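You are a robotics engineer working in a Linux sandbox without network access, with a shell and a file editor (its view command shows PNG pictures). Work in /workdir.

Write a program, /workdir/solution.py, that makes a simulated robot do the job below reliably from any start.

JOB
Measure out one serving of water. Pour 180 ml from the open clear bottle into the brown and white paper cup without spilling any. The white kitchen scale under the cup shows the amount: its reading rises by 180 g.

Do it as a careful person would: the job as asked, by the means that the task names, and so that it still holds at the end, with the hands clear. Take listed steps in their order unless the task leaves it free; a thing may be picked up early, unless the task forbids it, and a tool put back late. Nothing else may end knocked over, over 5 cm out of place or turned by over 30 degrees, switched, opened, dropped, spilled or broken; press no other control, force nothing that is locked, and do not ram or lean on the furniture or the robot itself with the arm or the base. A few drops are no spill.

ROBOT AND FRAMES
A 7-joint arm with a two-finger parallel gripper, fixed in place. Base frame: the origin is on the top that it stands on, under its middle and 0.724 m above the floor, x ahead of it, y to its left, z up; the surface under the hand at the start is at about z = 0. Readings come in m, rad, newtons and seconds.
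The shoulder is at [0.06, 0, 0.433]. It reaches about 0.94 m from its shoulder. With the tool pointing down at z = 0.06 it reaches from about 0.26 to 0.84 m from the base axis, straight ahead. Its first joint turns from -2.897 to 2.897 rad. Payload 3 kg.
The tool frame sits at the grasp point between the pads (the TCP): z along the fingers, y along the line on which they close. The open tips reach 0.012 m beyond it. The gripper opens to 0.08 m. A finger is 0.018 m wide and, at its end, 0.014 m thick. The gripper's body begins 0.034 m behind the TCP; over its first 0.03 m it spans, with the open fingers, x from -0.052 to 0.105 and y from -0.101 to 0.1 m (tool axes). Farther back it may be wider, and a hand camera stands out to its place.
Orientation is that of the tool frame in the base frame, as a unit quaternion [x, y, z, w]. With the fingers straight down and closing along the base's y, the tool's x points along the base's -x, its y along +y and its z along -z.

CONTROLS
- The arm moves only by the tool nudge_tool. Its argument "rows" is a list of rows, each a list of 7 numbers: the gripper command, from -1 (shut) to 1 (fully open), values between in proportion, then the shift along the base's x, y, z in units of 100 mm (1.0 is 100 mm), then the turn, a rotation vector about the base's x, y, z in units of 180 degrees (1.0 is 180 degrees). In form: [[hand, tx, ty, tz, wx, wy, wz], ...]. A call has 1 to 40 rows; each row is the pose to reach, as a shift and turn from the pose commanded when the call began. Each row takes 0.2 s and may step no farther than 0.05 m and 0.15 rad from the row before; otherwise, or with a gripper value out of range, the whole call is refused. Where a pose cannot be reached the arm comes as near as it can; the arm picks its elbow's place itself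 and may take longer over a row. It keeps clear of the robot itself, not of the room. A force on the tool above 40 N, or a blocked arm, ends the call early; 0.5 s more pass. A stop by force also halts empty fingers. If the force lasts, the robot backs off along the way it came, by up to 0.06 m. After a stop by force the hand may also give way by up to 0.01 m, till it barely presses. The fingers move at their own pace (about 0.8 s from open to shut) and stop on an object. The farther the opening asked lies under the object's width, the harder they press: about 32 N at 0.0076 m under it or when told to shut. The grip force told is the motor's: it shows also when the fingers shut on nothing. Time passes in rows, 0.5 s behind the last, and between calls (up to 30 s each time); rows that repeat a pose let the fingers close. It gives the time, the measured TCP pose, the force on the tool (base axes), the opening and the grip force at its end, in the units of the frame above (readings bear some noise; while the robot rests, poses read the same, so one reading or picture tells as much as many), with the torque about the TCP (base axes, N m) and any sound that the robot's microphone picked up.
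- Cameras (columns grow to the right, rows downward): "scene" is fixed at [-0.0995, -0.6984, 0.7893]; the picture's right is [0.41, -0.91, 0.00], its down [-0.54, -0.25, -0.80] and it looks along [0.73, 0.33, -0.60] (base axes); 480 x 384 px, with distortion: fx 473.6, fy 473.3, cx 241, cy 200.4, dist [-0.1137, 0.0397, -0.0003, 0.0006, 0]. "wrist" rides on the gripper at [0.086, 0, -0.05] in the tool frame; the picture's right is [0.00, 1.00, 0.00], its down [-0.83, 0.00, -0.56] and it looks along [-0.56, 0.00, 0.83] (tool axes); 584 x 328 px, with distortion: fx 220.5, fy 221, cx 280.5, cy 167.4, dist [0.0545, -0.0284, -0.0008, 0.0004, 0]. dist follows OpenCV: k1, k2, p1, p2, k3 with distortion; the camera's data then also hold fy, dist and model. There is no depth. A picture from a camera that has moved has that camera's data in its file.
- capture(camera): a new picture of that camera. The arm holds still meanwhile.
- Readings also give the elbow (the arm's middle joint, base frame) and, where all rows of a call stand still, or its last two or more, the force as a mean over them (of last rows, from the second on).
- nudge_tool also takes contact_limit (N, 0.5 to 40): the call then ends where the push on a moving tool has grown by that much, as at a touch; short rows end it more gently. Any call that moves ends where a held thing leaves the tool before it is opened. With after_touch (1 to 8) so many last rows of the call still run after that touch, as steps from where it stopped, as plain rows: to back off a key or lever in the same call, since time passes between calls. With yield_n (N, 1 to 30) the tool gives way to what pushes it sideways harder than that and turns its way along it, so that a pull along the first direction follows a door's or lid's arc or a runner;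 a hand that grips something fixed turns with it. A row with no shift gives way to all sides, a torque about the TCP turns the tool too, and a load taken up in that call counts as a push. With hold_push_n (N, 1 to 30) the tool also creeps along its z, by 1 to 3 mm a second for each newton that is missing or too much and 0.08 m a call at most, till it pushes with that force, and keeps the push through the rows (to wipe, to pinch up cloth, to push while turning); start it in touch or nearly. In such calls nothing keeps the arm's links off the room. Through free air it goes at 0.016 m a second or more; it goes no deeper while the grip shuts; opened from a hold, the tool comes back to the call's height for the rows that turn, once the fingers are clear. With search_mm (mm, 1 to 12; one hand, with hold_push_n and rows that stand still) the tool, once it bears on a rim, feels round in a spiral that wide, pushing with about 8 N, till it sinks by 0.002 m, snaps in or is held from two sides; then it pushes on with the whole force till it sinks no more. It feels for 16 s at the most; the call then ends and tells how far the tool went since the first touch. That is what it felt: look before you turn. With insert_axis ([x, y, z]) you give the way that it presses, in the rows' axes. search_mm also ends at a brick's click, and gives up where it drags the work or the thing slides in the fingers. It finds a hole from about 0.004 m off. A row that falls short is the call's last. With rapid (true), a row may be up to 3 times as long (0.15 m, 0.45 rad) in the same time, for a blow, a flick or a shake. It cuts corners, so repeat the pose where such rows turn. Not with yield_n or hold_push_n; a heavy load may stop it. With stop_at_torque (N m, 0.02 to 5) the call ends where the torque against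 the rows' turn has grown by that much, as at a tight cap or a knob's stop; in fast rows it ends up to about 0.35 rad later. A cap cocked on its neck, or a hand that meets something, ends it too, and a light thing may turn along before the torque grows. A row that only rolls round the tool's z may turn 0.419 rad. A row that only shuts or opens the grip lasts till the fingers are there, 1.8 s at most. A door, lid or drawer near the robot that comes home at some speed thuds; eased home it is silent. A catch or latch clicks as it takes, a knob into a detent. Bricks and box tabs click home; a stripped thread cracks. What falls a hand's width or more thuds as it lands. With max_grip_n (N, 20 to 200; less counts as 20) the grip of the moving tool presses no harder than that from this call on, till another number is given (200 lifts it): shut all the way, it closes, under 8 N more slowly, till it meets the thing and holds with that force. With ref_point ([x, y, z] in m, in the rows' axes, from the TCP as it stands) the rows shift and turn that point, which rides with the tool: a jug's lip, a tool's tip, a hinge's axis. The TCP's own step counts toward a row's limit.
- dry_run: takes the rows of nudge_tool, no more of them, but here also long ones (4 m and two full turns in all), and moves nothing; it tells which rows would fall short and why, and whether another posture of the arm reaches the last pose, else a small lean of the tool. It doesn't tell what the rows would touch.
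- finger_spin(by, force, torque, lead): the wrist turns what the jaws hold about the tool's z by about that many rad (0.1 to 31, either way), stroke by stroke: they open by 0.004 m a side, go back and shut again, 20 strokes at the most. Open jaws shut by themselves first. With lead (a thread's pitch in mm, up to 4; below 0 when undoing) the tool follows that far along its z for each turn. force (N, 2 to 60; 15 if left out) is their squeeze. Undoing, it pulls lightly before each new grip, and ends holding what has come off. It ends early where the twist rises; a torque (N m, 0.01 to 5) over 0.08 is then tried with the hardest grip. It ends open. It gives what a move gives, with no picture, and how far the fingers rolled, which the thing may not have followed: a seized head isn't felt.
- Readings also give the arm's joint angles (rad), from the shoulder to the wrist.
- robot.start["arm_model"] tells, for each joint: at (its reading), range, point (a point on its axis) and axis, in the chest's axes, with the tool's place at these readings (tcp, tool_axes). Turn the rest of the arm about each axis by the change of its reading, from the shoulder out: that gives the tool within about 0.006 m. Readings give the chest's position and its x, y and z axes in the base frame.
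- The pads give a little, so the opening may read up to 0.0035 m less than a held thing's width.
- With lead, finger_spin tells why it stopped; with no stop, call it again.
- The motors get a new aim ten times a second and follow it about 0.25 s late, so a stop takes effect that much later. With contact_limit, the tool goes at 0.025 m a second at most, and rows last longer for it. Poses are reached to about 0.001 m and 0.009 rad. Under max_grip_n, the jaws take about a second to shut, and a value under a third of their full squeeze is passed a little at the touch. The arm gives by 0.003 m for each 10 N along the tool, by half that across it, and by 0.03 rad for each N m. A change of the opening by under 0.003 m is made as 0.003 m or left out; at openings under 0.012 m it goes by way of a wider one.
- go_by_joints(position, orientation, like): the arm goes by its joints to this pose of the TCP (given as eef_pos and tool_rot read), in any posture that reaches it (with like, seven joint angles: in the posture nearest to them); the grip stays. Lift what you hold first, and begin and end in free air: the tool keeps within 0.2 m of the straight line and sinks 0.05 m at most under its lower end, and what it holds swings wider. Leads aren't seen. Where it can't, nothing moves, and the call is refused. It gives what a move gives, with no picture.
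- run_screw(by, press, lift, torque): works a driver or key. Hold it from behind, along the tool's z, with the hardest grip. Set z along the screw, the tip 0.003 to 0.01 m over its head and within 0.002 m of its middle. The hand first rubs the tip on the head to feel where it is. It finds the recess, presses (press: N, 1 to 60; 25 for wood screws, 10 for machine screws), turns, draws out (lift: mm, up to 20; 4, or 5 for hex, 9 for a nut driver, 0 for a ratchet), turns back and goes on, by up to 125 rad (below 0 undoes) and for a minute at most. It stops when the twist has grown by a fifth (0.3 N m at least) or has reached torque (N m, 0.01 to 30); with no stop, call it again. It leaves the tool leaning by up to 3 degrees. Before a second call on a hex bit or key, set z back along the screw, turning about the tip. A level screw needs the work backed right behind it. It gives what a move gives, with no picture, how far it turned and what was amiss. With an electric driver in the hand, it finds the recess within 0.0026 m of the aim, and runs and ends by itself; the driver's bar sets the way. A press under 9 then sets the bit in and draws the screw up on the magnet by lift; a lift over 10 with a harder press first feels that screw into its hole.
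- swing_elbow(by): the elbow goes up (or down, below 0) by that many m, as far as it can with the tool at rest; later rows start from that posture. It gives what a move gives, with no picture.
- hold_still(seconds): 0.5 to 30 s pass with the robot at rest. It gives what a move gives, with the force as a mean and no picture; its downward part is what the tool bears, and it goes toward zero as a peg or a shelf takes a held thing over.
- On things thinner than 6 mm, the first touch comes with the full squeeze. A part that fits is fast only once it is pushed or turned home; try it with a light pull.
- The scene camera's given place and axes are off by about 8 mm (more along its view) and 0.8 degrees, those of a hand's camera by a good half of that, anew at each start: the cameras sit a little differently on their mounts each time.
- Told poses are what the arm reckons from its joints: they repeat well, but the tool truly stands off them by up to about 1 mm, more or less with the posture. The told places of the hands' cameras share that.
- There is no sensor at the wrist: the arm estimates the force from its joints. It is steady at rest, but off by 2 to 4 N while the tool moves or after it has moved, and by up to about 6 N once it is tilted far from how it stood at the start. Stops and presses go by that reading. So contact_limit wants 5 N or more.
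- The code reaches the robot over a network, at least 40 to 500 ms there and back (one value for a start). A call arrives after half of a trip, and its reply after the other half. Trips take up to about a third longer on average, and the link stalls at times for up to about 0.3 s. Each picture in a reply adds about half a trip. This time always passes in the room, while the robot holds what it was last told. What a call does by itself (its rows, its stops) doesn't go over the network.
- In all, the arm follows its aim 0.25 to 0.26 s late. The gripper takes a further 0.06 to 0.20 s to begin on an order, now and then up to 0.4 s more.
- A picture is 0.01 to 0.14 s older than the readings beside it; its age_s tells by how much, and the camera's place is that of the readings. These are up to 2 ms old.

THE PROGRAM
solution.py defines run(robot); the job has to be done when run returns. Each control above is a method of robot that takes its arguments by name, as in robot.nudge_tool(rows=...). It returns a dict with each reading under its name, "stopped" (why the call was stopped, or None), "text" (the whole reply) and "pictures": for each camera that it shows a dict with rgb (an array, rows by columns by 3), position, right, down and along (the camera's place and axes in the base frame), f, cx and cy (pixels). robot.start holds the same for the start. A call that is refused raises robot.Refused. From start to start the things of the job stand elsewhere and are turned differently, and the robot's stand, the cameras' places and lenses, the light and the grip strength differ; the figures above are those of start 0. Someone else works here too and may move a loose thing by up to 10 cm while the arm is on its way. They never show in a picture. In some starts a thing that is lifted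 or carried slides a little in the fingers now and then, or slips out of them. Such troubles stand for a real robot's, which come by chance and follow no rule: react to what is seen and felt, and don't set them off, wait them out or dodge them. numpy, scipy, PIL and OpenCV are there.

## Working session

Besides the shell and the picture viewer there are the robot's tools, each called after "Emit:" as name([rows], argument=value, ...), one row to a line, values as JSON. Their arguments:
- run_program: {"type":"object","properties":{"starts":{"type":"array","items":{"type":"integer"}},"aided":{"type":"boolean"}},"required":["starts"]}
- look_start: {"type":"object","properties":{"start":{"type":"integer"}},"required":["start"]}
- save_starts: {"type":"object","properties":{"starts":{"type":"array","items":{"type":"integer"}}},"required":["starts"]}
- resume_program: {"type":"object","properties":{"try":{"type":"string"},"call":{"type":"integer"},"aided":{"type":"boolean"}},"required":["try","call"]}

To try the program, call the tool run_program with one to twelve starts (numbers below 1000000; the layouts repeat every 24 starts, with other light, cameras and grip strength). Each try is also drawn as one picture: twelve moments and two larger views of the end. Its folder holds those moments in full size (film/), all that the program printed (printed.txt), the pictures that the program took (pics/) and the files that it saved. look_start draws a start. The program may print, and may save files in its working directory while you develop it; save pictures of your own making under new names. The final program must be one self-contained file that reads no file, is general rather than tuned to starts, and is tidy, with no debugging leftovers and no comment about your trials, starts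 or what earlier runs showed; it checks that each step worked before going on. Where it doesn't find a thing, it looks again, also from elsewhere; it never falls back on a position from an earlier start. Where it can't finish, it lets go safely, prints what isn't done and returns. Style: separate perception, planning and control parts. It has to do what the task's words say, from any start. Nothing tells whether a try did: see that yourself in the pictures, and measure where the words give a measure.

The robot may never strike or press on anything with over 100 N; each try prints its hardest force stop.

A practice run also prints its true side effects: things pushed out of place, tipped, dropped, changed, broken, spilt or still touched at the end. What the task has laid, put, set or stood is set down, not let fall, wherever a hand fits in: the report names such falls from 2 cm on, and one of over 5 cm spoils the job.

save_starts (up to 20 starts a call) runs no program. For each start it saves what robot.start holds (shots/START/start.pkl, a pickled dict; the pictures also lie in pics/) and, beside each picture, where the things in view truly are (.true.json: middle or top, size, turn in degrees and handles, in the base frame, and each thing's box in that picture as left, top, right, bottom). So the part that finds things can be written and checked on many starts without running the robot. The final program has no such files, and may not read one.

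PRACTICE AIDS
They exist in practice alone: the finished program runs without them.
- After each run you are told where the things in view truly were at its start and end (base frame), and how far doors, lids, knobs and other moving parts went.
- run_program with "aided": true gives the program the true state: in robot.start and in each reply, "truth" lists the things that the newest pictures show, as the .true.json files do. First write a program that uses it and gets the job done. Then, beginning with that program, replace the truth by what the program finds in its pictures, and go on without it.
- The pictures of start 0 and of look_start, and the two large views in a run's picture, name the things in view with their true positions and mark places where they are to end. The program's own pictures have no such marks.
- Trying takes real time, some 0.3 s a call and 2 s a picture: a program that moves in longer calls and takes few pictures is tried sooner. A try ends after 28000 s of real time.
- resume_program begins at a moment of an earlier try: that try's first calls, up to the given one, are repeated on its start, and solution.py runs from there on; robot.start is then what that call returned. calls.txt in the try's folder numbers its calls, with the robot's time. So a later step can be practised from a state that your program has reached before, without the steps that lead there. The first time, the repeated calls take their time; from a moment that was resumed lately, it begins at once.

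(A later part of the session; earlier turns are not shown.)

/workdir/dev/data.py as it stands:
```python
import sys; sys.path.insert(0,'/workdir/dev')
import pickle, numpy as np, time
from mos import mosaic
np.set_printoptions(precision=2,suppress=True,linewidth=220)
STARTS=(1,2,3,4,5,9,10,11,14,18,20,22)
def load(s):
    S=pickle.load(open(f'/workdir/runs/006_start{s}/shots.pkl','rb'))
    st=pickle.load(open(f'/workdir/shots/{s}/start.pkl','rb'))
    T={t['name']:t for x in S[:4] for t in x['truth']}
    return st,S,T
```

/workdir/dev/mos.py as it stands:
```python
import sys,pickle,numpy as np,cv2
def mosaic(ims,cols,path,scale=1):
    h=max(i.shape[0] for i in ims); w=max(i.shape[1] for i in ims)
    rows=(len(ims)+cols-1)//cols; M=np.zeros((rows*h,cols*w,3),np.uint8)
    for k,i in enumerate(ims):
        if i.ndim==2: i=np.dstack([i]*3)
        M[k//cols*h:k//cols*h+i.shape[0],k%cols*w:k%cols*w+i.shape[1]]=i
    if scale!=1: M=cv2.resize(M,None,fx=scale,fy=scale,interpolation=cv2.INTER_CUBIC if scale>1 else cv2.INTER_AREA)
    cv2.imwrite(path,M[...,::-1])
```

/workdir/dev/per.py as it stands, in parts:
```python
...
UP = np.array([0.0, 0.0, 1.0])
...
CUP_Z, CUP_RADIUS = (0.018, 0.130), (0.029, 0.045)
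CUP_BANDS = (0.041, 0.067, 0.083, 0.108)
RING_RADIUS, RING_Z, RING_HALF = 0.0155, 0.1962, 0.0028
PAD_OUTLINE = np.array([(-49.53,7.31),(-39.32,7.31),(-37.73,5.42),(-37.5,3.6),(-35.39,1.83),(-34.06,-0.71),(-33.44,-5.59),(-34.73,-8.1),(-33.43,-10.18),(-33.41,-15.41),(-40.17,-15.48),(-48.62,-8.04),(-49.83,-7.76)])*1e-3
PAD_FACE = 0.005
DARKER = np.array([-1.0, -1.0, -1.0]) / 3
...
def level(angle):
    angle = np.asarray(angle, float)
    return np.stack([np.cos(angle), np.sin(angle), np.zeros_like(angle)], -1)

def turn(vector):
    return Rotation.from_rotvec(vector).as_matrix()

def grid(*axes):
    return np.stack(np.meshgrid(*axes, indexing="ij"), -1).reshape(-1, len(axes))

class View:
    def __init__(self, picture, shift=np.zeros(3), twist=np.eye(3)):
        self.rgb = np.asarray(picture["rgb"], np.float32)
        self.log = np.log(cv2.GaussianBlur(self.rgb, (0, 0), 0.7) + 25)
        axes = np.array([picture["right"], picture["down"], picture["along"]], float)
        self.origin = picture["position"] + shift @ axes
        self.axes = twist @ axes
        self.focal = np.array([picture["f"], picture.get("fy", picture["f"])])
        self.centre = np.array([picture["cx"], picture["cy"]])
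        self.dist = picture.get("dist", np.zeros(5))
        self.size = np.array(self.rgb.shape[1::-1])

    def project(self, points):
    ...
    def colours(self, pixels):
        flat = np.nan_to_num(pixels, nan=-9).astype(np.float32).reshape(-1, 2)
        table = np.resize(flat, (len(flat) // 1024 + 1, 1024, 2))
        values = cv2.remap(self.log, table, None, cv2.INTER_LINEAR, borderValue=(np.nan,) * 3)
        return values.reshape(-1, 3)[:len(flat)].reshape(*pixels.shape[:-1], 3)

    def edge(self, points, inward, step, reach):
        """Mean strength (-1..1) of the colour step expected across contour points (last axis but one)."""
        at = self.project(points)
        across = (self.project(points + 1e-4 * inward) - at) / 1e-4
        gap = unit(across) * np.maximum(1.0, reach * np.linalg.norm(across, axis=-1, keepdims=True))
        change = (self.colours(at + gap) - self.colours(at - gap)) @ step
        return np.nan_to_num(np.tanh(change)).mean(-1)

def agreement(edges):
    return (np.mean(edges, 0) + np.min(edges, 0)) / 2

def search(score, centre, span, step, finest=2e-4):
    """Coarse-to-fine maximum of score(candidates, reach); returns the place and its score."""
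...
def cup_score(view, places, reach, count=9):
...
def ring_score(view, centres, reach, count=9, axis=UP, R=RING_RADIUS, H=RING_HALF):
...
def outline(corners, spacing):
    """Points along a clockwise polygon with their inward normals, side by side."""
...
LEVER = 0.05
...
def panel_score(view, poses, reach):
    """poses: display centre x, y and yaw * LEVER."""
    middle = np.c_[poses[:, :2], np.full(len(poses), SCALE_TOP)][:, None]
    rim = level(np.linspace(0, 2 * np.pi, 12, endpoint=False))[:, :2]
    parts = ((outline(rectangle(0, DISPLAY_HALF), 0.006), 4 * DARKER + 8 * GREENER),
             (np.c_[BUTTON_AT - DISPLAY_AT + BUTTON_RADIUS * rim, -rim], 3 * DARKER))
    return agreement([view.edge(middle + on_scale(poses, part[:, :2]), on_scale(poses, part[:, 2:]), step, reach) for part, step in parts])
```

View /tmp/m.png

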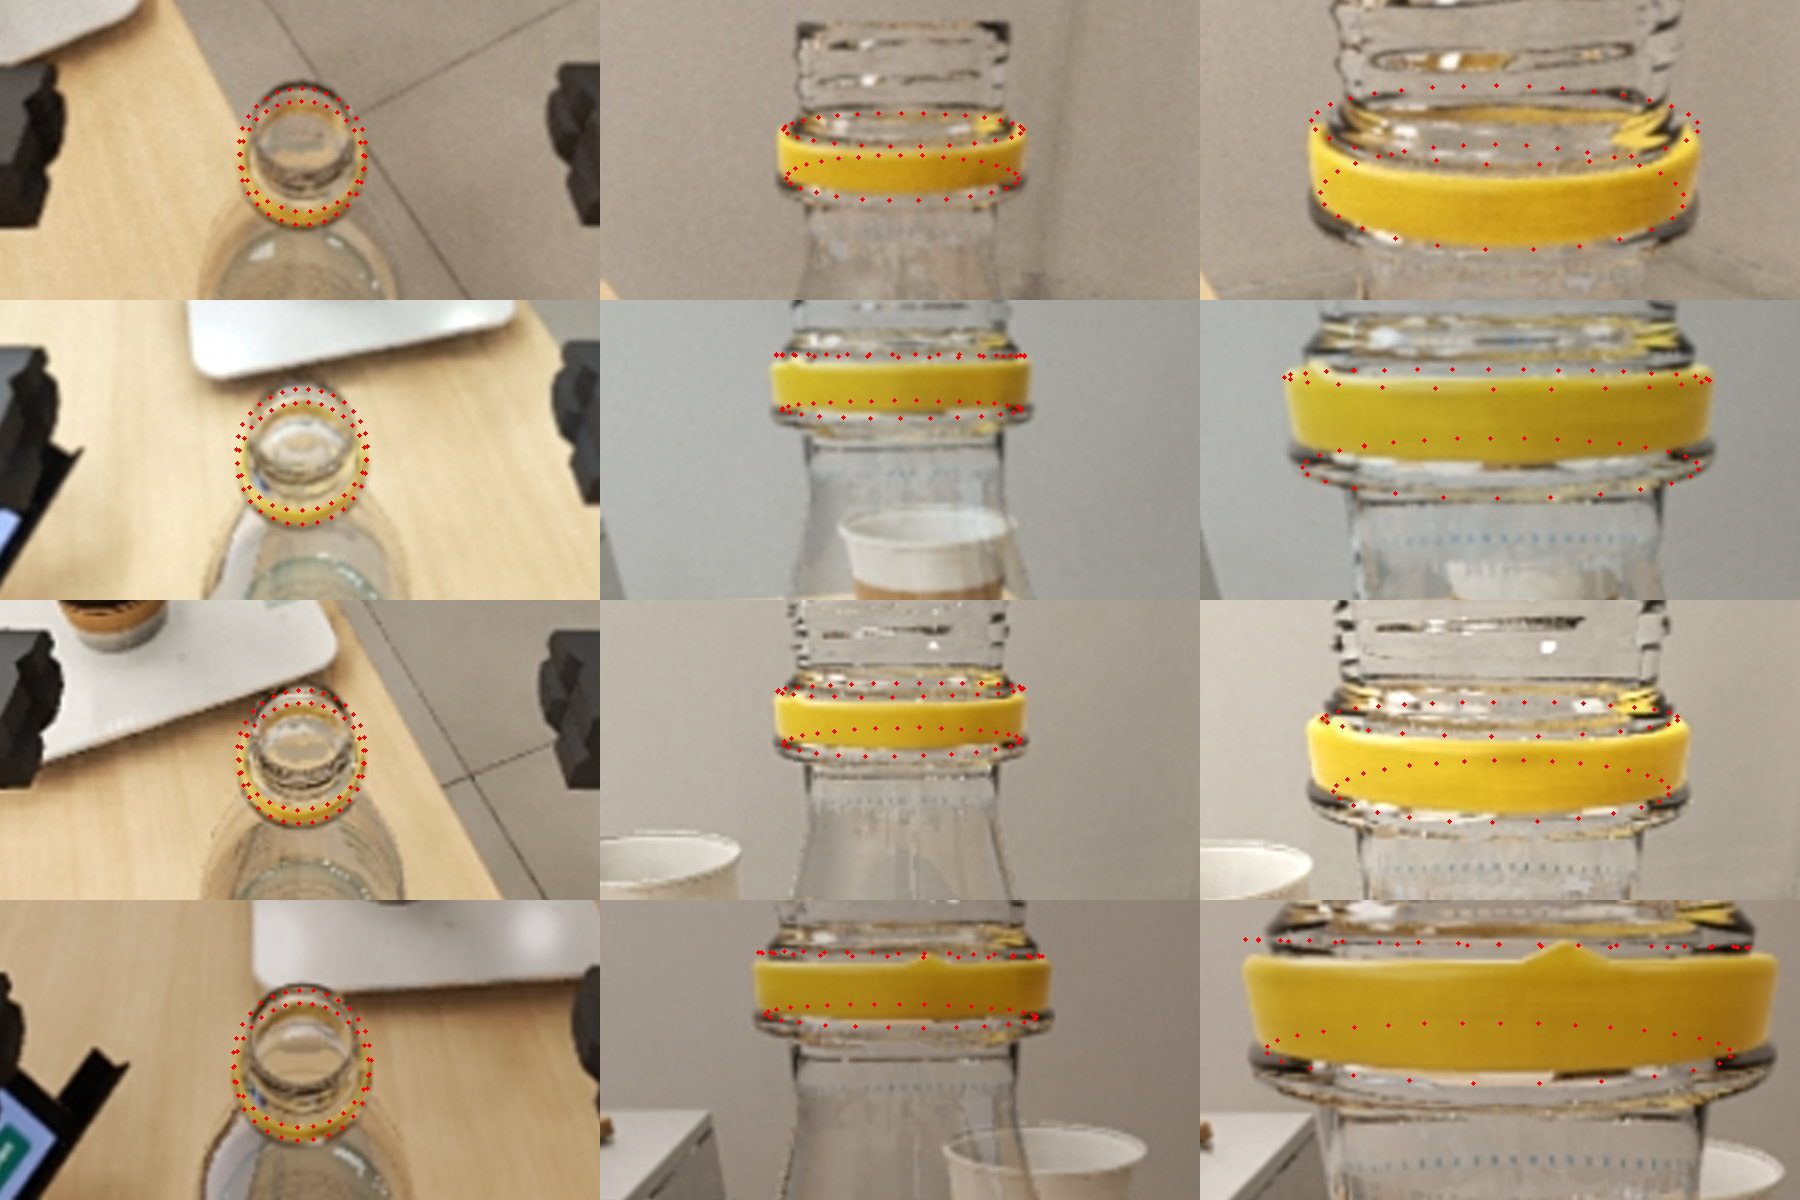

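```bash
cd /workdir; cat > dev/bundle.py <<'E'
exec(open('dev/data.py').read())
import per, copy
from per import *
from scipy.optimize import minimize
X,poly=pickle.load(open('/tmp/fing.pkl','rb')); X=X.copy(); X[:,:3]-=X[:,:3].mean(0)
D={}
for s in STARTS:
    st,S,T=load(s)
    R=Rotation.from_quat(st['tool_rot']).as_matrix(); p=st['pictures']['wrist']; A=np.array([p['right'],p['down'],p['along']])
    sh=A@R@X[s,:3]; tw=A@R@np.array([0,0,-X[s,3]*10])
    c=np.array(T['paper cup']['centre'][:2]); b=np.array(T['water bottle']['centre'][:2])
    yaw=np.radians(T['kitchen scale']['yaw']); disp=np.array(T['kitchen scale']['centre'][:2])-0.086*level(yaw+np.pi/2)[:2]
    D[s]=dict(V=[View(x['pictures']['wrist']) for x in S[:5]],x=np.r_[sh,tw],x0=np.r_[sh,tw],c=c,b=b,p=np.r_[disp,yaw*LEVER])
def views(d,x):
    out=[]
    for v in d['V']:
        u=copy.copy(v); u.origin=v.origin+x[:3]*1e-3@v.axes; u.axes=turn(x[3:]*1e-3)@v.axes; out.append(u)
    return out
G=np.array([15.5,2.1,200,41,67,83,108.])
def total(d,x,G,reach):
    per.CUP_BANDS=tuple(G[3:7]*1e-3); V=views(d,x)
    a=[ring_score(v,np.r_[d['b'],G[2]*1e-3][None],reach,R=G[0]*1e-3,H=G[1]*1e-3)[0] for v in V[2:]]
    b=[cup_score(v,d['c'][None],reach)[0] for v in V[:3]]
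    c=[panel_score(v,d['p'][None],reach)[0] for v in V[:3]]
    return np.array(a+b+c)
def nm(f,x,st,n=500):
    return minimize(f,x,method='Nelder-Mead',options=dict(initial_simplex=x+np.r_[np.zeros((1,len(x))),np.diag(st)],maxfev=n)).x
for reach in (.003,.0015,.0007,.0003):
    for s,d in D.items():
        d['x']=nm(lambda x:-total(d,x,G,reach).sum(),d['x'],[1.5,1.5,1.5,4,4,4],300)
    G0=G.copy()
    G=nm(lambda g:-sum(total(d,d['x'],g,reach).sum() for d in D.values()),G,[.3,.2,.7,1,1,1,1],150)
    if reach>.001: G[:2]=G0[:2]
    print(G)
for s,d in D.items(): print(s,d['x'],d['x']-d['x0'],total(d,d['x'],G,.0003))
print(np.mean([d['x']-d['x0'] for d in D.values()],0),np.std([d['x']-d['x0'] for d in D.values()],0))
pickle.dump(({s:d['x'] for s,d in D.items()},G),open('/tmp/bundle.pkl','wb'))
E
time python3 dev/bundle.py
```

```text
[ 15.5    2.1  199.98  41.64  66.13  83.54 107.27]
[ 15.5    2.1  199.98  41.53  66.11  83.27 107.05]
[ 15.52   2.05 200.    40.98  66.01  83.2  107.15]
[ 15.54   1.99 200.03  41.06  65.94  82.9  107.22]
1 [-1.01 -5.65 -8.36 -3.05  0.55 -4.8 ] [ 3.96  1.2   0.56 -3.05  1.86 -6.74] [0.32 0.68 0.72 0.61 0.52 0.6  0.69 0.46 0.63]
2 [ 2.36  4.19 -6.47 -1.04 -5.03 -5.68] [ -0.33   0.07  -1.71  -1.04  -1.76 -10.5 ] [0.37 0.75 0.84 0.6  0.53 0.58 0.68 0.46 0.56]
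3 [ 3.35  4.66 -6.15 -0.65 -4.22 -0.23] [-1.04  2.76 -1.92 -0.65 -3.61 -1.13] [0.38 0.78 0.85 0.67 0.59 0.6  0.77 0.56 0.56]
4 [  0.13   0.97 -11.28  -0.39 -12.2    2.3 ] [ -3.76   0.97  -1.76  -0.39 -17.33   9.84] [0.3  0.62 0.79 0.53 0.42 0.47 0.6  0.39 0.44]
5 [ 1.22  5.33 -1.95  1.31 -9.31 -1.08] [-2.68  1.02 -2.39  1.31 -8.94 -1.63] [0.09 0.71 0.82 0.58 0.42 0.51 0.6  0.36 0.54]
9 [ 3.7   0.59 -8.23  7.34 -3.08  8.99] [ 3.5  -2.    0.78  7.33 -5.63 12.74] [0.24 0.7  0.75 0.56 0.43 0.52 0.49 0.45 0.61]
10 [-1.55  1.4   2.26  1.89 -1.83 10.34] [ 2.54  0.36  0.84  1.91 -6.64 17.4 ] [0.38 0.76 0.82 0.67 0.6  0.7  0.77 0.51 0.71]
11 [-2.55  1.99 15.92 -4.23  2.73 19.11] [-2.99  1.12 -0.89 -4.23 -2.76 27.22] [0.31 0.   0.   0.57 0.44 0.56 0.66 0.39 0.53]
14 [-0.04  1.47 -1.55  5.95 -5.31 -5.33] [ 1.34  1.   -0.41  5.96 -2.15 -9.98] [0.29 0.7  0.81 0.57 0.5  0.61 0.65 0.45 0.61]
18 [ 2.79 -2.2  -5.79 10.82 -7.11 -1.95] [-0.54 -1.03 -1.91 10.82 -6.84 -2.34] [0.42 0.7  0.8  0.64 0.28 0.5  0.63 0.47 0.55]
20 [-6.26  1.12  3.69  5.48 -3.88 -4.59] [-2.62 -1.27 -0.32  5.48 -3.53 -5.11] [0.36 0.77 0.89 0.62 0.52 0.58 0.69 0.48 0.54]
22 [ 2.76 -1.64  4.   -3.75 -7.21 -5.61] [  3.17   1.72  -0.21  -3.75  -1.02 -14.71] [0.36 0.78 0.9  0.65 0.59 0.64 0.76 0.55 0.57]
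[ 0.05  0.49 -0.78  1.64 -4.86  1.26] [ 2.66  1.3   1.1   4.58  4.7  12.22]
real	3m10.926s
user	3m9.015s
sys	0m0.414s
```

```bash
cd /workdir; python3 - <<'E'
import re
s=open('dev/per.py').read()
s=s.replace("CUP_BANDS = (0.041, 0.067, 0.083, 0.108)","CUP_BANDS = (0.041, 0.066, 0.083, 0.107)")
s=s.replace("0.0155, 0.1962, 0.0028","0.0155, 0.200, 0.002")
s=s.replace('self.centre = np.array([picture["cx"], picture["cy"]])','self.centre = np.array([picture["cx"], picture["cy"]]) - 0.5')
s=s.replace('''picture, shift=np.zeros(3), twist=np.eye(3)):''','''picture, mount=np.zeros(4)):''')
s=s.replace('picture["position"] + shift @ axes','picture["position"] + mount[:3] @ axes').replace('twist @ axes','turn(mount[3] / LEVER * UP) @ axes')
s+='''
def pad_score(view, tool, mounts, reach):
    """How well the open fingers' black pads fit for each error of the camera's mount."""
    left = outline(PAD_OUTLINE, 0.0015)
    position, rotation = tool
    edges = []
    for pad in (left, left * (-1, 1, -1, 1)):
        points = np.c_[np.full(len(pad), PAD_FACE), pad[:, :2]] @ rotation.T + position
        local = (points - view.origin) @ view.axes.T - mounts[:, None, :3]
        local = local + mounts[:, None, 3:] / LEVER * np.cross(UP, local)
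        edges.append(view.edge(view.origin + local @ view.axes, pad[:, 2:] @ rotation.T[1:], DARKER, reach))
    return agreement(edges)

def calibrate(looks):
    views = [(View(picture), tool) for picture, tool in looks]
    score = lambda mounts, reach: np.mean([pad_score(view, tool, mounts, reach) for view, tool in views], 0)
    mount, _ = search(score, np.zeros(4), (0.014, 0.014, 0.022, 0), 0.002, finest=0.003)
    return search(score, mount, (0.001,) * 4, 0.001)
'''
open('dev/per.py','w').write(s)
E
cat > /tmp/a.py <<'E'
exec(open('dev/data.py').read())
import per
from per import *
o=outline(PAD_OUTLINE,.0015); print('inward?',np.sum((o[:,:2].mean(0)-o[:,:2])*o[:,2:]))
tool=lambda r:(np.array(r['eef_pos']),Rotation.from_quat(r['tool_rot']).as_matrix())
B,G=pickle.load(open('/tmp/bundle.pkl','rb'))
E=[]
for s in STARTS:
    st,S,T=load(s); t=time.time()
    m0,f0=calibrate([(st['pictures']['wrist'],tool(st))])
    m1,f1=calibrate([(x['pictures']['wrist'],tool(x['reading'])) for x in S[:3]])
    x=B[s]; 
    # effective shift at the TCP
    v=View(st['pictures']['wrist']); l=(st['eef_pos']-v.origin)@v.axes.T
    lb=turn(x[3:]*1e-3)@(l-x[:3]*1e-3); lb[:2]+=.5/220*lb[2]
    lm=turn(m1[3]/LEVER*UP)@(l-m1[:3])
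    E.append(np.r_[(lb-lm)*1e3,x[5]-m1[3]/LEVER*1e3])
    print(s,m0*1e3,round(f0,2),m1*1e3,round(f1,2),E[-1],round(time.time()-t,1))
print(np.mean(E,0),np.std(E,0)); A=v.axes@tool(st)[1]; print('tool',np.mean(E,0)[:3]@A)
E
time python3 /tmp/a.py
```

```text
inward? 0.34281991521830923
1 [-4.25 -3.62 -9.5  -0.12] 0.45 [-4.25 -2.75 -9.   -0.38] 0.31 [-3.07  3.44 -0.79  2.7 ] 0.5
2 [ 3.5   7.5  -5.25 -0.5 ] 0.43 [ 3.5   6.5  -6.   -0.38] 0.3 [0.81 2.62 0.42 1.82] 0.6
3 [ 5.    5.38 -4.63  0.  ] 0.45 [ 3.88  5.   -5.38  0.  ] 0.31 [ 0.35  0.63  0.75 -0.23] 0.5
4 [  4.63   3.25 -10.12   0.38] 0.41 [  4.25   2.25 -10.5    0.38] 0.27 [ 3.31  1.57  0.78 -5.2 ] 0.5
5 [ 4.5   7.5  -0.12  0.  ] 0.41 [ 4.5   6.5  -0.88 -0.12] 0.3 [2.58 1.25 1.13 1.42] 0.5
9 [ 1.13  6.   -9.62  0.12] 0.42 [ 0.75  7.   -9.13  0.  ] 0.28 [-3.4   5.86 -0.62  8.99] 0.5
10 [-3.38  4.63  1.13  0.38] 0.48 [-3.    5.62  1.75  0.25] 0.3 [-1.64  4.24 -0.44  5.34] 0.6
11 [ 1.25  4.25 16.88  0.38] 0.29 [ 1.25  3.12 16.12  0.5 ] 0.19 [3.78 1.69 0.02 9.11] 0.6
14 [-0.75  3.88 -1.63 -0.25] 0.47 [-1.5   3.62 -1.75 -0.38] 0.31 [-1.81  1.84  0.04  2.17] 0.5
18 [ 4.    2.25 -4.25  0.  ] 0.44 [ 2.88  2.12 -5.12 -0.12] 0.34 [-0.4   3.5   1.12  0.55] 0.6
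20 [-2.88  5.75  3.5  -0.12] 0.38 [-2.88  5.5   3.12 -0.12] 0.24 [ 3.35  4.07 -0.31 -2.09] 0.6
22 [ 0.5   0.    3.88 -0.62] 0.51 [ 0.38  0.38  3.5  -0.5 ] 0.32 [-2.98  2.54 -0.69  4.39] 0.6
[0.07 2.77 0.12 2.41] [2.58 1.44 0.67 3.99]
tool [-2.36  0.08 -1.46]
real	0m7.235s
user	0m6.562s
sys	0m1.009s
```

```bash
cd /workdir; python3 - <<'E'
s=open('dev/per.py').read()
i=s.index('def pad_score')
s=s[:i]+'''def pad_score(view, pads, mounts, reach):
    """How well the open fingers' black pads fit for each error of the camera's mount."""
    edges = []
    for points, inward in pads:
        local = points - mounts[:, None, :3]
        local = local + mounts[:, None, 3:] / LEVER * np.cross(UP, local)
        edges.append(view.edge(view.origin + local @ view.axes, inward @ view.axes, DARKER, reach))
    return agreement(edges)

def calibrate(pictures, eye, axes):
    """eye, axes: told place and axes of the camera in the tool frame."""
    left = outline(PAD_OUTLINE, 0.0015)
    pads = [((np.c_[np.full(len(pad), PAD_FACE), pad[:, :2]] - eye) @ axes.T, pad[:, 2:] @ axes.T[1:])
            for pad in (left, left * (-1, 1, -1, 1))]
    views = [View(picture) for picture in pictures]
    score = lambda mounts, reach: np.mean([pad_score(view, pads, mounts, reach) for view in views], 0)
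    mount, _ = search(score, np.zeros(4), (0.014, 0.014, 0.022, 0), 0.002, finest=0.003)
    return search(score, mount, (0.001,) * 4, 0.001, finest=1e-4)
'''
s=s.replace("(-49.83,-7.76)])*1e-3","(-49.83,-7.76)])*1e-3 + (0, -0.0015)").replace("PAD_FACE = 0.005","PAD_FACE = 0.0026")
open('dev/per.py','w').write(s)
E
cat >> dev/data.py <<'E'
from scipy.spatial.transform import Rotation
def tool(r): return np.array(r['eef_pos']),Rotation.from_quat(r['tool_rot']).as_matrix()
def handeye(st):
    p,R=tool(st); w=st['pictures']['wrist']
    return (w['position']-p)@R, np.array([w['right'],w['down'],w['along']])@R
E
cat > /tmp/a.py <<'E'
exec(open('dev/data.py').read())
from per import *
M={}
for s in STARTS:
    st,S,T=load(s); eye,ax=handeye(st)
    m0,f0=calibrate([st['pictures']['wrist']],eye,ax)
    m1,f1=calibrate([x['pictures']['wrist'] for x in S[:3]],eye,ax); M[s]=m1
    b=np.array(T['water bottle']['centre'][:2]); c=np.array(T['paper cup']['centre'][:2]); o=[]
    for k,x in enumerate(S[:5]):
        w=x['pictures']['wrist']; v=View(w,m1); R=np.array([w['right'],w['down'],w['along']]).T@ax; p=w['position']-R@eye
        if k>=2:
            y,f=search(lambda P,r:ring_score(v,P,r),np.r_[b,RING_Z],(.012,.012,.012),.002); o+=[np.round((y-np.r_[b,RING_Z])@R*1e3,1),round(f,2)]
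    print(s,m0*1e3,round(f0,2),m1*1e3,round(f1,2),*o,(p-x['reading']['eef_pos'])@R*1e3)
pickle.dump(M,open('/tmp/mounts.pkl','wb'))
E
time python3 /tmp/a.py
```

```text
1 [-4.19 -0.75 -9.31 -0.19] 0.45 [-4.19 -0.75 -9.31 -0.19] 0.45 [ 4.3 -2.7 -7.7] 0.41 [-5.4 -2.8  2.8] 0.66 [-3.7 -2.8 -3.4] 0.61 [ 2.29 -3.02  0.05]
2 [ 3.44 10.44 -5.12 -0.38] 0.43 [ 3.44 10.44 -5.06 -0.38] 0.42 [ 4.3  0.7 -8. ] 0.42 [-6.4  0.6  0.2] 0.79 [-6.1  1.1 -2.4] 0.71 [-0.63  2.72  1.13]
3 [ 4.94  8.12 -4.5   0.06] 0.45 [ 5.25  8.25 -4.75 -0.19] 0.46 [ 4.5  1.4 -5.1] 0.5 [-4.1  1.6  0.9] 0.81 [-4.   2.2 -1. ] 0.73 [2.05 1.84 3.29]
4 [  4.63   6.12 -10.     0.38] 0.41 [ 4.5   6.25 -9.75  0.5 ] 0.36 [ 6.2  3.5 -7.8] 0.35 [-5.5  3.6  1.1] 0.8 [-5.6  3.4 -1.6] 0.72 [0.27 3.54 0.84]
5 [ 4.56 10.38  0.    0.  ] 0.41 [ 4.56 10.38  0.    0.06] 0.44 [ 1.5  2.9 -4.6] 0.42 [-5.3  2.6  0.4] 0.74 [-5.3  2.7 -1.5] 0.63 [-0.12  2.91  1.53]
9 [ 1.    8.81 -9.5   0.19] 0.42 [ 1.06  8.75 -9.44  0.12] 0.45 [  5.   -3.3 -10. ] 0.43 [-6.  -2.7 -1.8] 0.79 [-5.7 -2.5 -4.8] 0.7 [ 0.95 -2.46 -0.71]
10 [-3.31  7.38  1.19  0.31] 0.48 [-3.25  7.5   1.06  0.19] 0.46 [  8.3  -2.3 -10.1] 0.43 [-4.5 -1.2 -2.5] 0.78 [-4.2 -1.2 -4.6] 0.64 [ 1.75 -2.56 -1.03]
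11 [ 1.19  7.06 16.88  0.38] 0.29 [ 1.06  7.06 16.75  0.44] 0.28 [ 4.7  3.4 -6.6] 0.33 [-9.9  2.  14.1] 0.1 [-9.7  1.8 15.1] 0.07 [-0.31  2.44  0.44]
14 [-0.69  6.63 -1.5  -0.31] 0.47 [-0.69  6.75 -1.5  -0.31] 0.45 [ 4.2 -1.4 -6.1] 0.36 [-4.1 -0.9 -0.7] 0.73 [-4.3 -0.5 -2.7] 0.65 [ 1.68 -0.68  1.49]
18 [ 4.    5.06 -4.12 -0.06] 0.44 [ 4.19  5.12 -4.31 -0.25] 0.46 [ 2.3  0.5 -5.2] 0.44 [-6.5  1.2 -0.5] 0.78 [-6.3  1.  -3.1] 0.65 [1.45 0.48 1.93]
20 [-2.81  8.62  3.69 -0.19] 0.38 [-2.81  8.69  3.62 -0.19] 0.39 [ 5.4  2.7 -8.8] 0.41 [-6.   3.3 -2.2] 0.77 [-6.1  3.4 -4.4] 0.7 [-0.03  3.14 -0.56]
22 [ 0.44  2.81  4.   -0.62] 0.51 [ 0.44  2.81  4.   -0.62] 0.48 [ 4.1 -3.6 -6.5] 0.44 [-4.3 -2.5 -0.4] 0.79 [-3.8 -2.2 -2.4] 0.69 [ 1.67 -3.27  1.28]
real	0m8.298s
user	0m7.650s
sys	0m1.084s
```

```bash
cd /workdir; ls runs/006_start1 runs/006_start1/pics; cat runs/006_start1/pics/000_wrist.json;  cat > /tmp/a.py <<'E'
exec(open('dev/data.py').read())
for s in (1,4,9,22):
    st,S,T=load(s); eye,ax=handeye(st); print(s,'start',eye*1e3,np.round(ax[2],4).tolist(),st['eef_pos'],st['tool_rot'])
    for x in S[:5]:
        e,a=handeye({**x['reading'],'pictures':x['pictures']}); print('    ',e*1e3,Rotation.from_matrix(a@ax.T).as_rotvec()*1e3)
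E
python3 /tmp/a.py
```

```text
runs/006_start1:
calls.txt
film
film.png
pics
printed.txt
shots.pkl
solution.py

runs/006_start1/pics:
000_scene.json
000_scene.png
000_wrist.json
000_wrist.png
002_wrist.json
002_wrist.png
005_wrist.json
005_wrist.png
009_wrist.json
009_wrist.png
013_wrist.json
013_wrist.png
015_wrist.json
015_wrist.png
023_wrist.json
023_wrist.png
{"position": [0.1243, -0.4101, 0.495], "right": [-0.0003, 1.0, -0.0003], "down": [0.8277, 0.0003, 0.5611], "along": [0.5611, -0.0, -0.8277], "f": 220.5, "cx": 280.5, "cy": 167.4, "fy": 221.0, "dist": [0.0545, -0.0284, -0.0008, 0.0004, 0], "model": "radial", "age_s": 0.022}1 start [ 84.8   1.4 -51.2] [-0.5611, 0.0, 0.8277] [0.2091, -0.4115, 0.4438] [0.0, 1.0, 0.0, 0.0]
     [ 85.85   1.24 -51.14] [ 1.08 -2.35  1.29]
     [ 85.55   1.78 -50.97] [ 1.59  1.33 -0.66]
     [ 86.86  -1.57 -51.  ] [ 1.59 -0.87 -0.74]
     [ 86.87  -1.96 -50.83] [ 3.76 -2.23  0.16]
     [ 87.18  -1.67 -50.97] [ 2.06 -0.38  0.39]
4 start [ 86.8   -1.8  -50.97] [-0.5627, -0.0018, 0.8266] [0.2768, -0.3633, 0.4081] [0.0, 1.0, 0.0, 0.001]
     [ 85.56  -2.24 -51.5 ] [-0.63 -3.85  3.54]
     [ 85.91  -1.36 -50.92] [ 2.84  1.27 -0.84]
     [ 86.72   2.13 -49.55] [ 2.12 -1.95  1.96]
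     [ 87.53   1.89 -49.66] [ 2.15 -3.3   1.05]
     [ 87.13   1.44 -50.04] [ 1.14 -2.65  1.5 ]
9 start [ 85.5    1.27 -51.3 ] [-0.5616, 0.0019, 0.8274] [0.0992, -0.5488, 0.42] [-0.001, 1.0, 0.0, 0.0]
     [ 86.6    1.04 -51.56] [-1.41 -1.16  2.89]
     [ 86.56   2.25 -50.72] [1.63 2.51 1.36]
     [ 87.31  -1.4  -51.52] [4.87 0.92 1.99]
     [ 87.06  -1.03 -51.62] [2.91 1.52 1.53]
     [ 86.54  -1.24 -51.85] [1.96 1.55 4.42]
22 start [ 85.2   1.6 -51.2] [-0.5625, 0.0002, 0.8268] [0.4634, 0.1386, 0.4249] [0.0, 1.0, 0.0, 0.0]
     [ 85.36   1.87 -50.87] [-0.27  2.09 -1.05]
     [ 85.42   1.74 -50.09] [ 3.31  1.62 -0.76]
     [ 86.7   -1.21 -49.77] [-0.21  2.98  0.83]
     [ 86.7   -1.15 -49.66] [-0.53  0.66 -1.08]
     [ 86.9   -1.68 -49.87] [ 0.49 -1.28 -2.35]
```

```bash
cd /workdir; python3 - <<'E'
s=open('dev/per.py').read()
i=s.index('def pad_score')
s=s[:i]+'''class HandCamera:
    """Where the wrist camera sits on the tool, corrected by the look of the open fingers."""

    def __init__(self, picture, position, rotation):
        self.eye = (picture["position"] - position) @ rotation
        self.axes = told_axes(picture) @ rotation
        self.twist = np.eye(3)

    def calibrate(self, pictures):
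        views = [View(picture, np.zeros(3), self.axes) for picture in pictures]
        left = outline(PAD_OUTLINE, 0.0015)

        def score(mounts, reach):
            edges = []
            for pad in (left, left * (-1, 1, -1, 1)):
                points = np.c_[np.full(len(pad), PAD_FACE), pad[:, :2]] - mounts[:, None, :3]
                points = points + mounts[:, None, 3:] / LEVER * np.cross(self.axes[2], points)
                inward = np.pad(pad[:, 2:], ((0, 0), (1, 0)))
                edges.append(np.mean([view.edge(points, inward, DARKER, reach) for view in views], 0))
            return agreement(edges)

        mount, _ = search(score, np.r_[self.eye, 0], (0.018, 0.014, 0.02, 0), 0.002, finest=0.003)
        mount, quality = search(score, mount, (0.001,) * 4, 0.001, finest=1e-4)
        self.eye, self.twist = mount[:3], turn(mount[3] / LEVER * UP)
        return quality

    def view(self, picture, position):
        axes = told_axes(picture)
        return View(picture, position + axes.T @ self.axes @ self.eye, self.twist @ axes)
'''
s=s.replace("+ (0, -0.0015)","+ (0, 0.0015)").replace("PAD_FACE = 0.0026","PAD_FACE = 0.0074")
s=s.replace('''picture, mount=np.zeros(4)):''','''picture, origin, axes):''')
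s=s.replace('''        axes = np.array([picture["right"], picture["down"], picture["along"]], float)
''','').replace('picture["position"] + mount[:3] @ axes','origin').replace('turn(mount[3] / LEVER * UP) @ axes\n        self.focal','axes\n        self.focal')
s=s.replace('class View:','''def told_axes(picture):
    return np.array([picture["right"], picture["down"], picture["along"]], float)

class View:''')
open('dev/per.py','w').write(s)
E
cat > /tmp/a.py <<'E'
exec(open('dev/data.py').read())
from per import *
M={};E=[]
for s in STARTS:
    st,S,T=load(s); H=HandCamera(st['pictures']['wrist'],*tool(st))
    f1=H.calibrate([x['pictures']['wrist'] for x in S[:2]]); M[s]=H
    b=np.array(T['water bottle']['centre'][:2]); c=np.array(T['paper cup']['centre'][:2]); o=[]
    yaw=np.radians(T['kitchen scale']['yaw']); disp=np.array(T['kitchen scale']['centre'][:2])-0.086*level(yaw+np.pi/2)[:2]
    Rt=np.array([level(yaw)[:2],level(yaw+np.pi/2)[:2]]).T
    V=[H.view(x['pictures']['wrist'],np.array(x['reading']['eef_pos'])) for x in S[:5]]
    for k,v in enumerate(V):
        R=tool(S[k]['reading'])[1]
        if k>=3:
            y,f=search(lambda P,r:ring_score(v,P,r),np.r_[b,RING_Z],(.012,.012,.012),.002); o+=[(y-np.r_[b,RING_Z])@R*1e3]
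    for k,v in enumerate(V[:3]):
        y,f=search(lambda P,r:cup_score(v,P,r),c,(.02,.02),.004); o+=[(y-c)@Rt*1e3]
    for k,v in enumerate(V[:3]):
        y,f=search(lambda P,r:panel_score(v,P,r),np.r_[disp,yaw*LEVER],(.015,.015,.006),.003); o+=[np.r_[(y[:2]-disp)@Rt*1e3,np.degrees(y[2]/LEVER-yaw)]]
    print(s,H.eye*1e3,round(f1,2),*[np.round(i,1) for i in o]); E.append(np.concatenate(o))
print(np.median(E,0)); print(np.std([e for e,s in zip(E,STARTS) if s!=11],0))
pickle.dump(M,open('/tmp/mounts.pkl','wb'))
E
time python3 /tmp/a.py
```

```text
1 [ 95.43  -2.79 -55.45] 0.46 [-1.7  0.3  2.8] [-1.3  0.3 -0.5] [ 4.9 -0.1] [2.3 0.2] [-5.3  0.9] [ 7.3 -1.2 -1.9] [ 5.4 -0.7  0.4] [-3.3  1.5  0.4]
2 [ 86.37   2.12 -58.2 ] 0.46 [-0.8 -2.   2. ] [-0.6 -1.6 -0.7] [3.6 0.1] [ 3.  -0.2] [-0.1  3.3] [ 4.1 -0.4 -1.3] [ 3.7 -1.1  0.2] [0.3 2.4 0.2]
3 [ 85.59   3.06 -56.84] 0.49 [-1.5  0.2  0.8] [-1.1 -0.  -1.4] [-2.6 -0.4] [ 0.2 -0.9] [-0.8  1.7] [-0.5 -0.8 -1.1] [ 0.8 -0.8  0.9] [0.5 0.5 0. ]
4 [ 92.11   2.7  -59.6 ] 0.41 [-1.  -0.2  1.9] [-0.9 -0.   0.3] [ 3.4 -3.8] [ 2.7 -2.8] [2.3 2.7] [ 3.7 -4.8 -1.3] [ 3.  -3.6 -0.4] [2.4 1.6 0. ]
5 [ 82.79   2.6  -53.71] 0.45 [-0.7 -0.6  3.5] [-0.4 -0.3  0.3] [-0.5 -3.2] [-0.2 -3.5] [-1.6  1.6] [ 1.1 -4.2 -1.1] [ 1.2 -4.4  0. ] [-0.5  1.1 -0.9]
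9 [ 88.37   2.27 -61.05] 0.48 [-3.1 -0.4  5.1] [-2.  -0.  -0.7] [-4.3 -2. ] [-0.4 -2.2] [-2.8  2.5] [-4.6  6.5 -9.5] [ 0.1 -2.3  0. ] [-2.4  2.7  0.4]
10 [ 83.66  -1.49 -51.84] 0.46 [-1.4  1.5  1. ] [-1.1  1.4 -0.6] [ 3.4 -0.1] [ 1.9 -0.5] [ 1.1 -0.7] [ 4.1 -0.7 -1.1] [ 3.2 -0.8  0.2] [ 0.8 -0.8 -1.3]
11 [ 76.86  -0.01 -38.18] 0.3 [-4.9 -1.1 14.9] [-4.6 -2.6 13.4] [4.  5.2] [1.6 3.2] [-3.4 -4.7] [4.1 4.1 0.2] [2.  2.8 0.4] [-3.2 -5.6 -0.6]
14 [ 85.16  -1.44 -53.06] 0.45 [-1.1 -0.4  1. ] [-1.1  0.  -1.2] [-5.3 -2.1] [-1.8 -2.7] [2.7 3.7] [-6.1 -2.7 -0.9] [-2.  -3.   0.4] [ 5.7  2.  -0.2]
18 [ 88.1    3.03 -54.7 ] 0.48 [-3.1  0.2  1. ] [-3.   0.5 -1.7] [-8.1 -3.5] [-3.4 -4. ] [-1.9  0.6] [-9.9 -3.6 -1.3] [-4.  -3.7  0.4] [-0.7  1.7 -1.5]
20 [ 82.73  -4.27 -50.07] 0.41 [-1.1  0.5  1.3] [-1.3  0.2 -1. ] [-2.2  1.6] [-0.2 -0. ] [-1.2 -1.6] [-0.9  1.9 -1.5] [-0.2  0.2  0. ] [ 0.4 -2.1 -0.2]
22 [ 85.45   1.97 -46.45] 0.51 [-1.   0.3  1.3] [-0.6  0.9 -0.7] [ 6.  -6.6] [ 4. -4.] [-3.9  3.4] [ 9.2 -7.7 -1.5] [ 6.8 -4.9  0.2] [-3.4  3.9  1.3]
[-1.25 -0.01  1.62 -1.13  0.   -0.69  1.46 -1.24  0.88 -1.55 -1.42  1.64  2.39 -0.99 -1.29  1.59 -1.66  0.21 -0.13  1.52 -0.11]
[0.81 0.83 1.27 0.7  0.73 0.59 4.48 2.24 2.15 1.56 2.35 1.64 5.56 3.57 2.36 3.02 1.65 0.32 2.49 1.57 0.77]
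real	0m5.389s
user	0m5.413s
sys	0m0.324s
```

```bash
cd /workdir; sed -i 's/PAD_FACE = 0.0074/PAD_FACE = 0.0086/' dev/per.py; cat > /tmp/a.py <<'E'
exec(open('dev/data.py').read())
from per import *
M={}
def tf(score,step,true,v,z):
    P=grid(np.arange(-.1,1.1,step),np.arange(-1,.6,step)); P=P[np.isfinite(v.colours(v.project(np.c_[P,0*P[:,0]+z]))[:,0])&(np.hypot(*P.T)<1.1)&(np.hypot(*P.T)>.25)]
    f=np.concatenate([score(p,.7*step) for p in np.array_split(P,len(P)//4000+1)])
    near=np.linalg.norm(P-true,axis=1)<.04
    return round(f[near].max(),2) if near.any() else None,round(f[~near].max(),2),P[~near][np.argmax(f[~near])]
for s in STARTS:
    st,S,T=load(s); H=HandCamera(st['pictures']['wrist'],*tool(st))
    f1=H.calibrate([x['pictures']['wrist'] for x in S[:2]]); M[s]=H
    b=np.array(T['water bottle']['centre'][:2]); c=np.array(T['paper cup']['centre'][:2]); o=[]
    V=[H.view(x['pictures']['wrist'],np.array(x['reading']['eef_pos'])) for x in S[:3]]
    p=st['pictures']['scene']; V.append(View(p,p['position'],told_axes(p)))
    t=time.time()
    print(s,'cup',*[tf(lambda P,r:cup_score(v,P,r,5),.008,c,v,.07) for v in V],round(time.time()-t,1)); t=time.time()
    print('  ring',*[tf(lambda P,r:ring_score(v,np.c_[P,0*P[:,0]+RING_Z],r,5),.003,b,v,.2) for v in V],round(time.time()-t,1))
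pickle.dump(M,open('/tmp/mounts.pkl','wb'))
E
time python3 /tmp/a.py | sed 's/np.float32//g;s/array//g'
```

```text
1 cup (np.float64(0.65), np.float64(0.25), ([ 0.6 , -0.31])) (np.float64(0.6), np.float64(0.26), ([ 0.98, -0.25])) (np.float64(0.61), np.float64(0.13), ([ 0.62, -0.61])) (np.float64(0.13), np.float64(0.26), ([0.64, 0.07])) 0.3
  ring (np.float64(0.27), np.float64(0.19), ([ 0.91, -0.55])) (np.float64(0.05), np.float64(0.16), ([ 0.54, -0.59])) (np.float64(0.14), np.float64(0.26), ([ 0.5 , -0.53])) (np.float64(0.05), np.float64(0.19), ([ 0.74, -0.77])) 1.2
2 cup (np.float64(0.65), np.float64(0.24), ([ 0.6, -0.3])) (np.float64(0.59), np.float64(0.28), ([ 0.8 , -0.41])) (np.float64(0.69), np.float64(0.19), ([ 0.92, -0.36])) (np.float64(0.34), np.float64(0.27), ([ 0.8 , -0.42])) 0.4
  ring (np.float64(0.21), np.float64(0.22), ([ 0.5 , -0.49])) (np.float64(0.11), np.float64(0.14), ([ 0.55, -0.59])) (np.float64(0.22), np.float64(0.28), ([ 0.56, -0.5 ])) (np.float64(0.07), np.float64(0.15), ([ 0.63, -0.78])) 1.4
3 cup (np.float64(0.65), np.float64(0.26), ([ 0.84, -0.26])) (np.float64(0.53), np.float64(0.24), ([ 0.8 , -0.41])) (np.float64(0.72), np.float64(0.23), ([ 0.91, -0.36])) (np.float64(0.65), np.float64(0.32), ([ 0.84, -0.3 ])) 0.3
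  ring (np.float64(0.29), np.float64(0.15), ([ 0.5 , -0.49])) (np.float64(0.15), np.float64(0.15), ([ 0.51, -0.34])) (np.float64(0.25), np.float64(0.25), ([ 0.58, -0.5 ])) (np.float64(0.2), np.float64(0.28), ([ 0.75, -0.5 ])) 1.4
4 cup (np.float64(0.61), np.float64(0.23), ([ 0.6 , -0.31])) (np.float64(0.54), np.float64(0.21), ([ 0.84, -0.3 ])) (np.float64(0.71), np.float64(0.19), ([ 0.88, -0.31])) (np.float64(0.23), np.float64(0.18), ([ 0.44, -0.34])) 0.3
  ring (np.float64(0.07), np.float64(0.15), ([ 0.5 , -0.49])) (np.float64(0.11), np.float64(0.13), ([ 0.55, -0.59])) (np.float64(0.2), np.float64(0.25), ([ 0.52, -0.49])) (np.float64(0.07), np.float64(0.27), ([ 0.72, -0.75])) 1.2
5 cup (np.float64(0.65), np.float64(0.21), ([ 0.87, -0.07])) (np.float64(0.47), np.float64(0.23), ([ 0.95, -0.22])) (np.float64(0.75), np.float64(0.12), ([ 0.36, -0.45])) (np.float64(0.54), np.float64(0.26), ([ 0.81, -0.32])) 0.4
  ring (np.float64(0.09), np.float64(0.15), ([ 0.9 , -0.55])) (None, np.float64(0.14), ([ 0.61, -0.68])) (np.float64(0.13), np.float64(0.29), ([ 0.49, -0.46])) (np.float64(0.15), np.float64(0.23), ([ 0.67, -0.46])) 1.4
9 cup (np.float64(0.65), np.float64(0.22), ([ 0.83, -0.26])) (np.float64(0.5), np.float64(0.23), ([ 0.85, -0.3 ])) (np.float64(0.65), np.float64(0.1), ([ 0.39, -0.65])) (np.float64(0.12), np.float64(0.21), ([0.72, 0.07])) 0.4
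  ring (np.float64(0.32), np.float64(0.16), ([ 0.69, -0.33])) (np.float64(0.08), np.float64(0.15), ([ 0.54, -0.59])) (np.float64(0.24), np.float64(0.2), ([ 0.83, -0.52])) (np.float64(0.04), np.float64(0.21), ([ 0.74, -0.76])) 1.3
10 cup (np.float64(0.73), np.float64(0.24), ([ 0.84, -0.26])) (np.float64(0.64), np.float64(0.25), ([ 0.8 , -0.41])) (np.float64(0.81), np.float64(0.18), ([ 0.68, -0.39])) (np.float64(0.2), np.float64(0.28), ([0.9, 0.2])) 0.4
  ring (np.float64(0.21), np.float64(0.2), ([ 0.5 , -0.49])) (None, np.float64(0.17), ([ 0.52, -0.33])) (np.float64(0.15), np.float64(0.28), ([ 0.51, -0.42])) (np.float64(0.05), np.float64(0.23), ([0.93, 0.19])) 1.5
11 cup (np.float64(0.59), np.float64(0.24), ([ 0.6, -0.3])) (np.float64(0.54), np.float64(0.26), ([ 0.99, -0.24])) (np.float64(0.71), np.float64(0.16), ([ 0.61, -0.46])) (np.float64(0.29), np.float64(0.27), ([0.47, 0.59])) 0.4
  ring (np.float64(0.07), np.float64(0.19), ([ 0.5 , -0.49])) (np.float64(0.12), np.float64(0.16), ([ 0.61, -0.67])) (np.float64(0.13), np.float64(0.27), ([ 0.52, -0.52])) (np.float64(0.05), np.float64(0.18), ([ 0.68, -0.78])) 1.4
14 cup (np.float64(0.59), np.float64(0.22), ([ 0.87, -0.07])) (np.float64(0.54), np.float64(0.25), ([ 0.8 , -0.41])) (np.float64(0.75), np.float64(0.17), ([ 0.61, -0.38])) (np.float64(0.21), np.float64(0.25), ([ 0.59, -0.02])) 0.4
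  ring (np.float64(0.11), np.float64(0.16), ([ 0.5 , -0.49])) (None, np.float64(0.14), ([ 0.54, -0.59])) (np.float64(0.14), np.float64(0.29), ([ 0.5 , -0.44])) (np.float64(0.03), np.float64(0.18), ([ 0.72, -0.75])) 1.4
18 cup (np.float64(0.65), np.float64(0.25), ([ 0.6, -0.3])) (np.float64(0.24), np.float64(0.23), ([ 0.96, -0.25])) (np.float64(0.34), np.float64(0.14), ([ 0.7, -0.6])) (np.float64(0.14), np.float64(0.21), ([ 0.85, -0.42])) 0.3
  ring (np.float64(0.28), np.float64(0.14), ([ 0.45, -0.29])) (np.float64(0.16), np.float64(0.15), ([ 0.61, -0.67])) (np.float64(0.2), np.float64(0.22), ([ 0.57, -0.57])) (np.float64(0.06), np.float64(0.18), ([ 0.74, -0.79])) 0.9
20 cup (np.float64(0.67), np.float64(0.25), ([0.69, 0.21])) (np.float64(0.62), np.float64(0.24), ([0.85, 0.4 ])) (np.float64(0.71), np.float64(0.23), ([0.9 , 0.29])) (np.float64(0.09), np.float64(0.17), ([0.96, 0.5 ])) 0.2
  ring (np.float64(0.24), np.float64(0.17), ([0.73, 0.  ])) (np.float64(0.13), np.float64(0.15), ([ 0.94, -0.05])) (np.float64(0.14), np.float64(0.26), ([0.81, 0.04])) (np.float64(0.06), np.float64(0.11), ([0.83, 0.17])) 0.9
22 cup (np.float64(0.63), np.float64(0.24), ([0.69, 0.2 ])) (np.float64(0.53), np.float64(0.22), ([0.92, 0.51])) (np.float64(0.61), np.float64(0.2), ([0.83, 0.24])) (np.float64(0.11), np.float64(0.22), ([0.31, 0.23])) 0.2
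  ring (np.float64(0.27), np.float64(0.18), ([0.73, 0.  ])) (np.float64(0.21), np.float64(0.17), ([ 0.94, -0.05])) (np.float64(0.16), np.float64(0.21), ([0.82, 0.05])) (np.float64(0.08), np.float64(0.12), ([0.76, 0.17])) 0.9
real	0m22.650s
user	0m27.384s
sys	0m0.622s
```

```bash
cd /workdir; cat > /tmp/a.py <<'E'
exec(open('dev/data.py').read())
from per import *
M=pickle.load(open('/tmp/mounts.pkl','rb')); a=[];bb=[]
for s in STARTS:
    st,S,T=load(s); H=M[s]
    b=np.array(T['water bottle']['centre'][:2])
    v=H.view(S[0]['pictures']['wrist'],np.array(S[0]['reading']['eef_pos']))
    u=v.project(np.r_[b,.13]).astype(int); y0=np.clip(u[1]-55,0,218); sl=np.s_[y0:y0+110,u[0]-52:u[0]+52]
    L=v.log; r,g,bl=L[...,0],L[...,1],L[...,2]
    Y=np.minimum(g-bl-1.7*(r-g),r-bl); Y=Y-np.median(Y)
    a.append(v.rgb[sl].astype(np.uint8)); bb.append(np.clip(Y[sl]*400+60,0,255).astype(np.uint8))
    if s==4: full=np.clip(Y*400+60,0,255).astype(np.uint8)
mosaic(a[:6]+bb[:6]+a[6:]+bb[6:],6,'/tmp/m.png',3)
E
time python3 /tmp/a.py
```

```text
real	0m0.765s
user	0m0.858s
sys	0m0.088s
```

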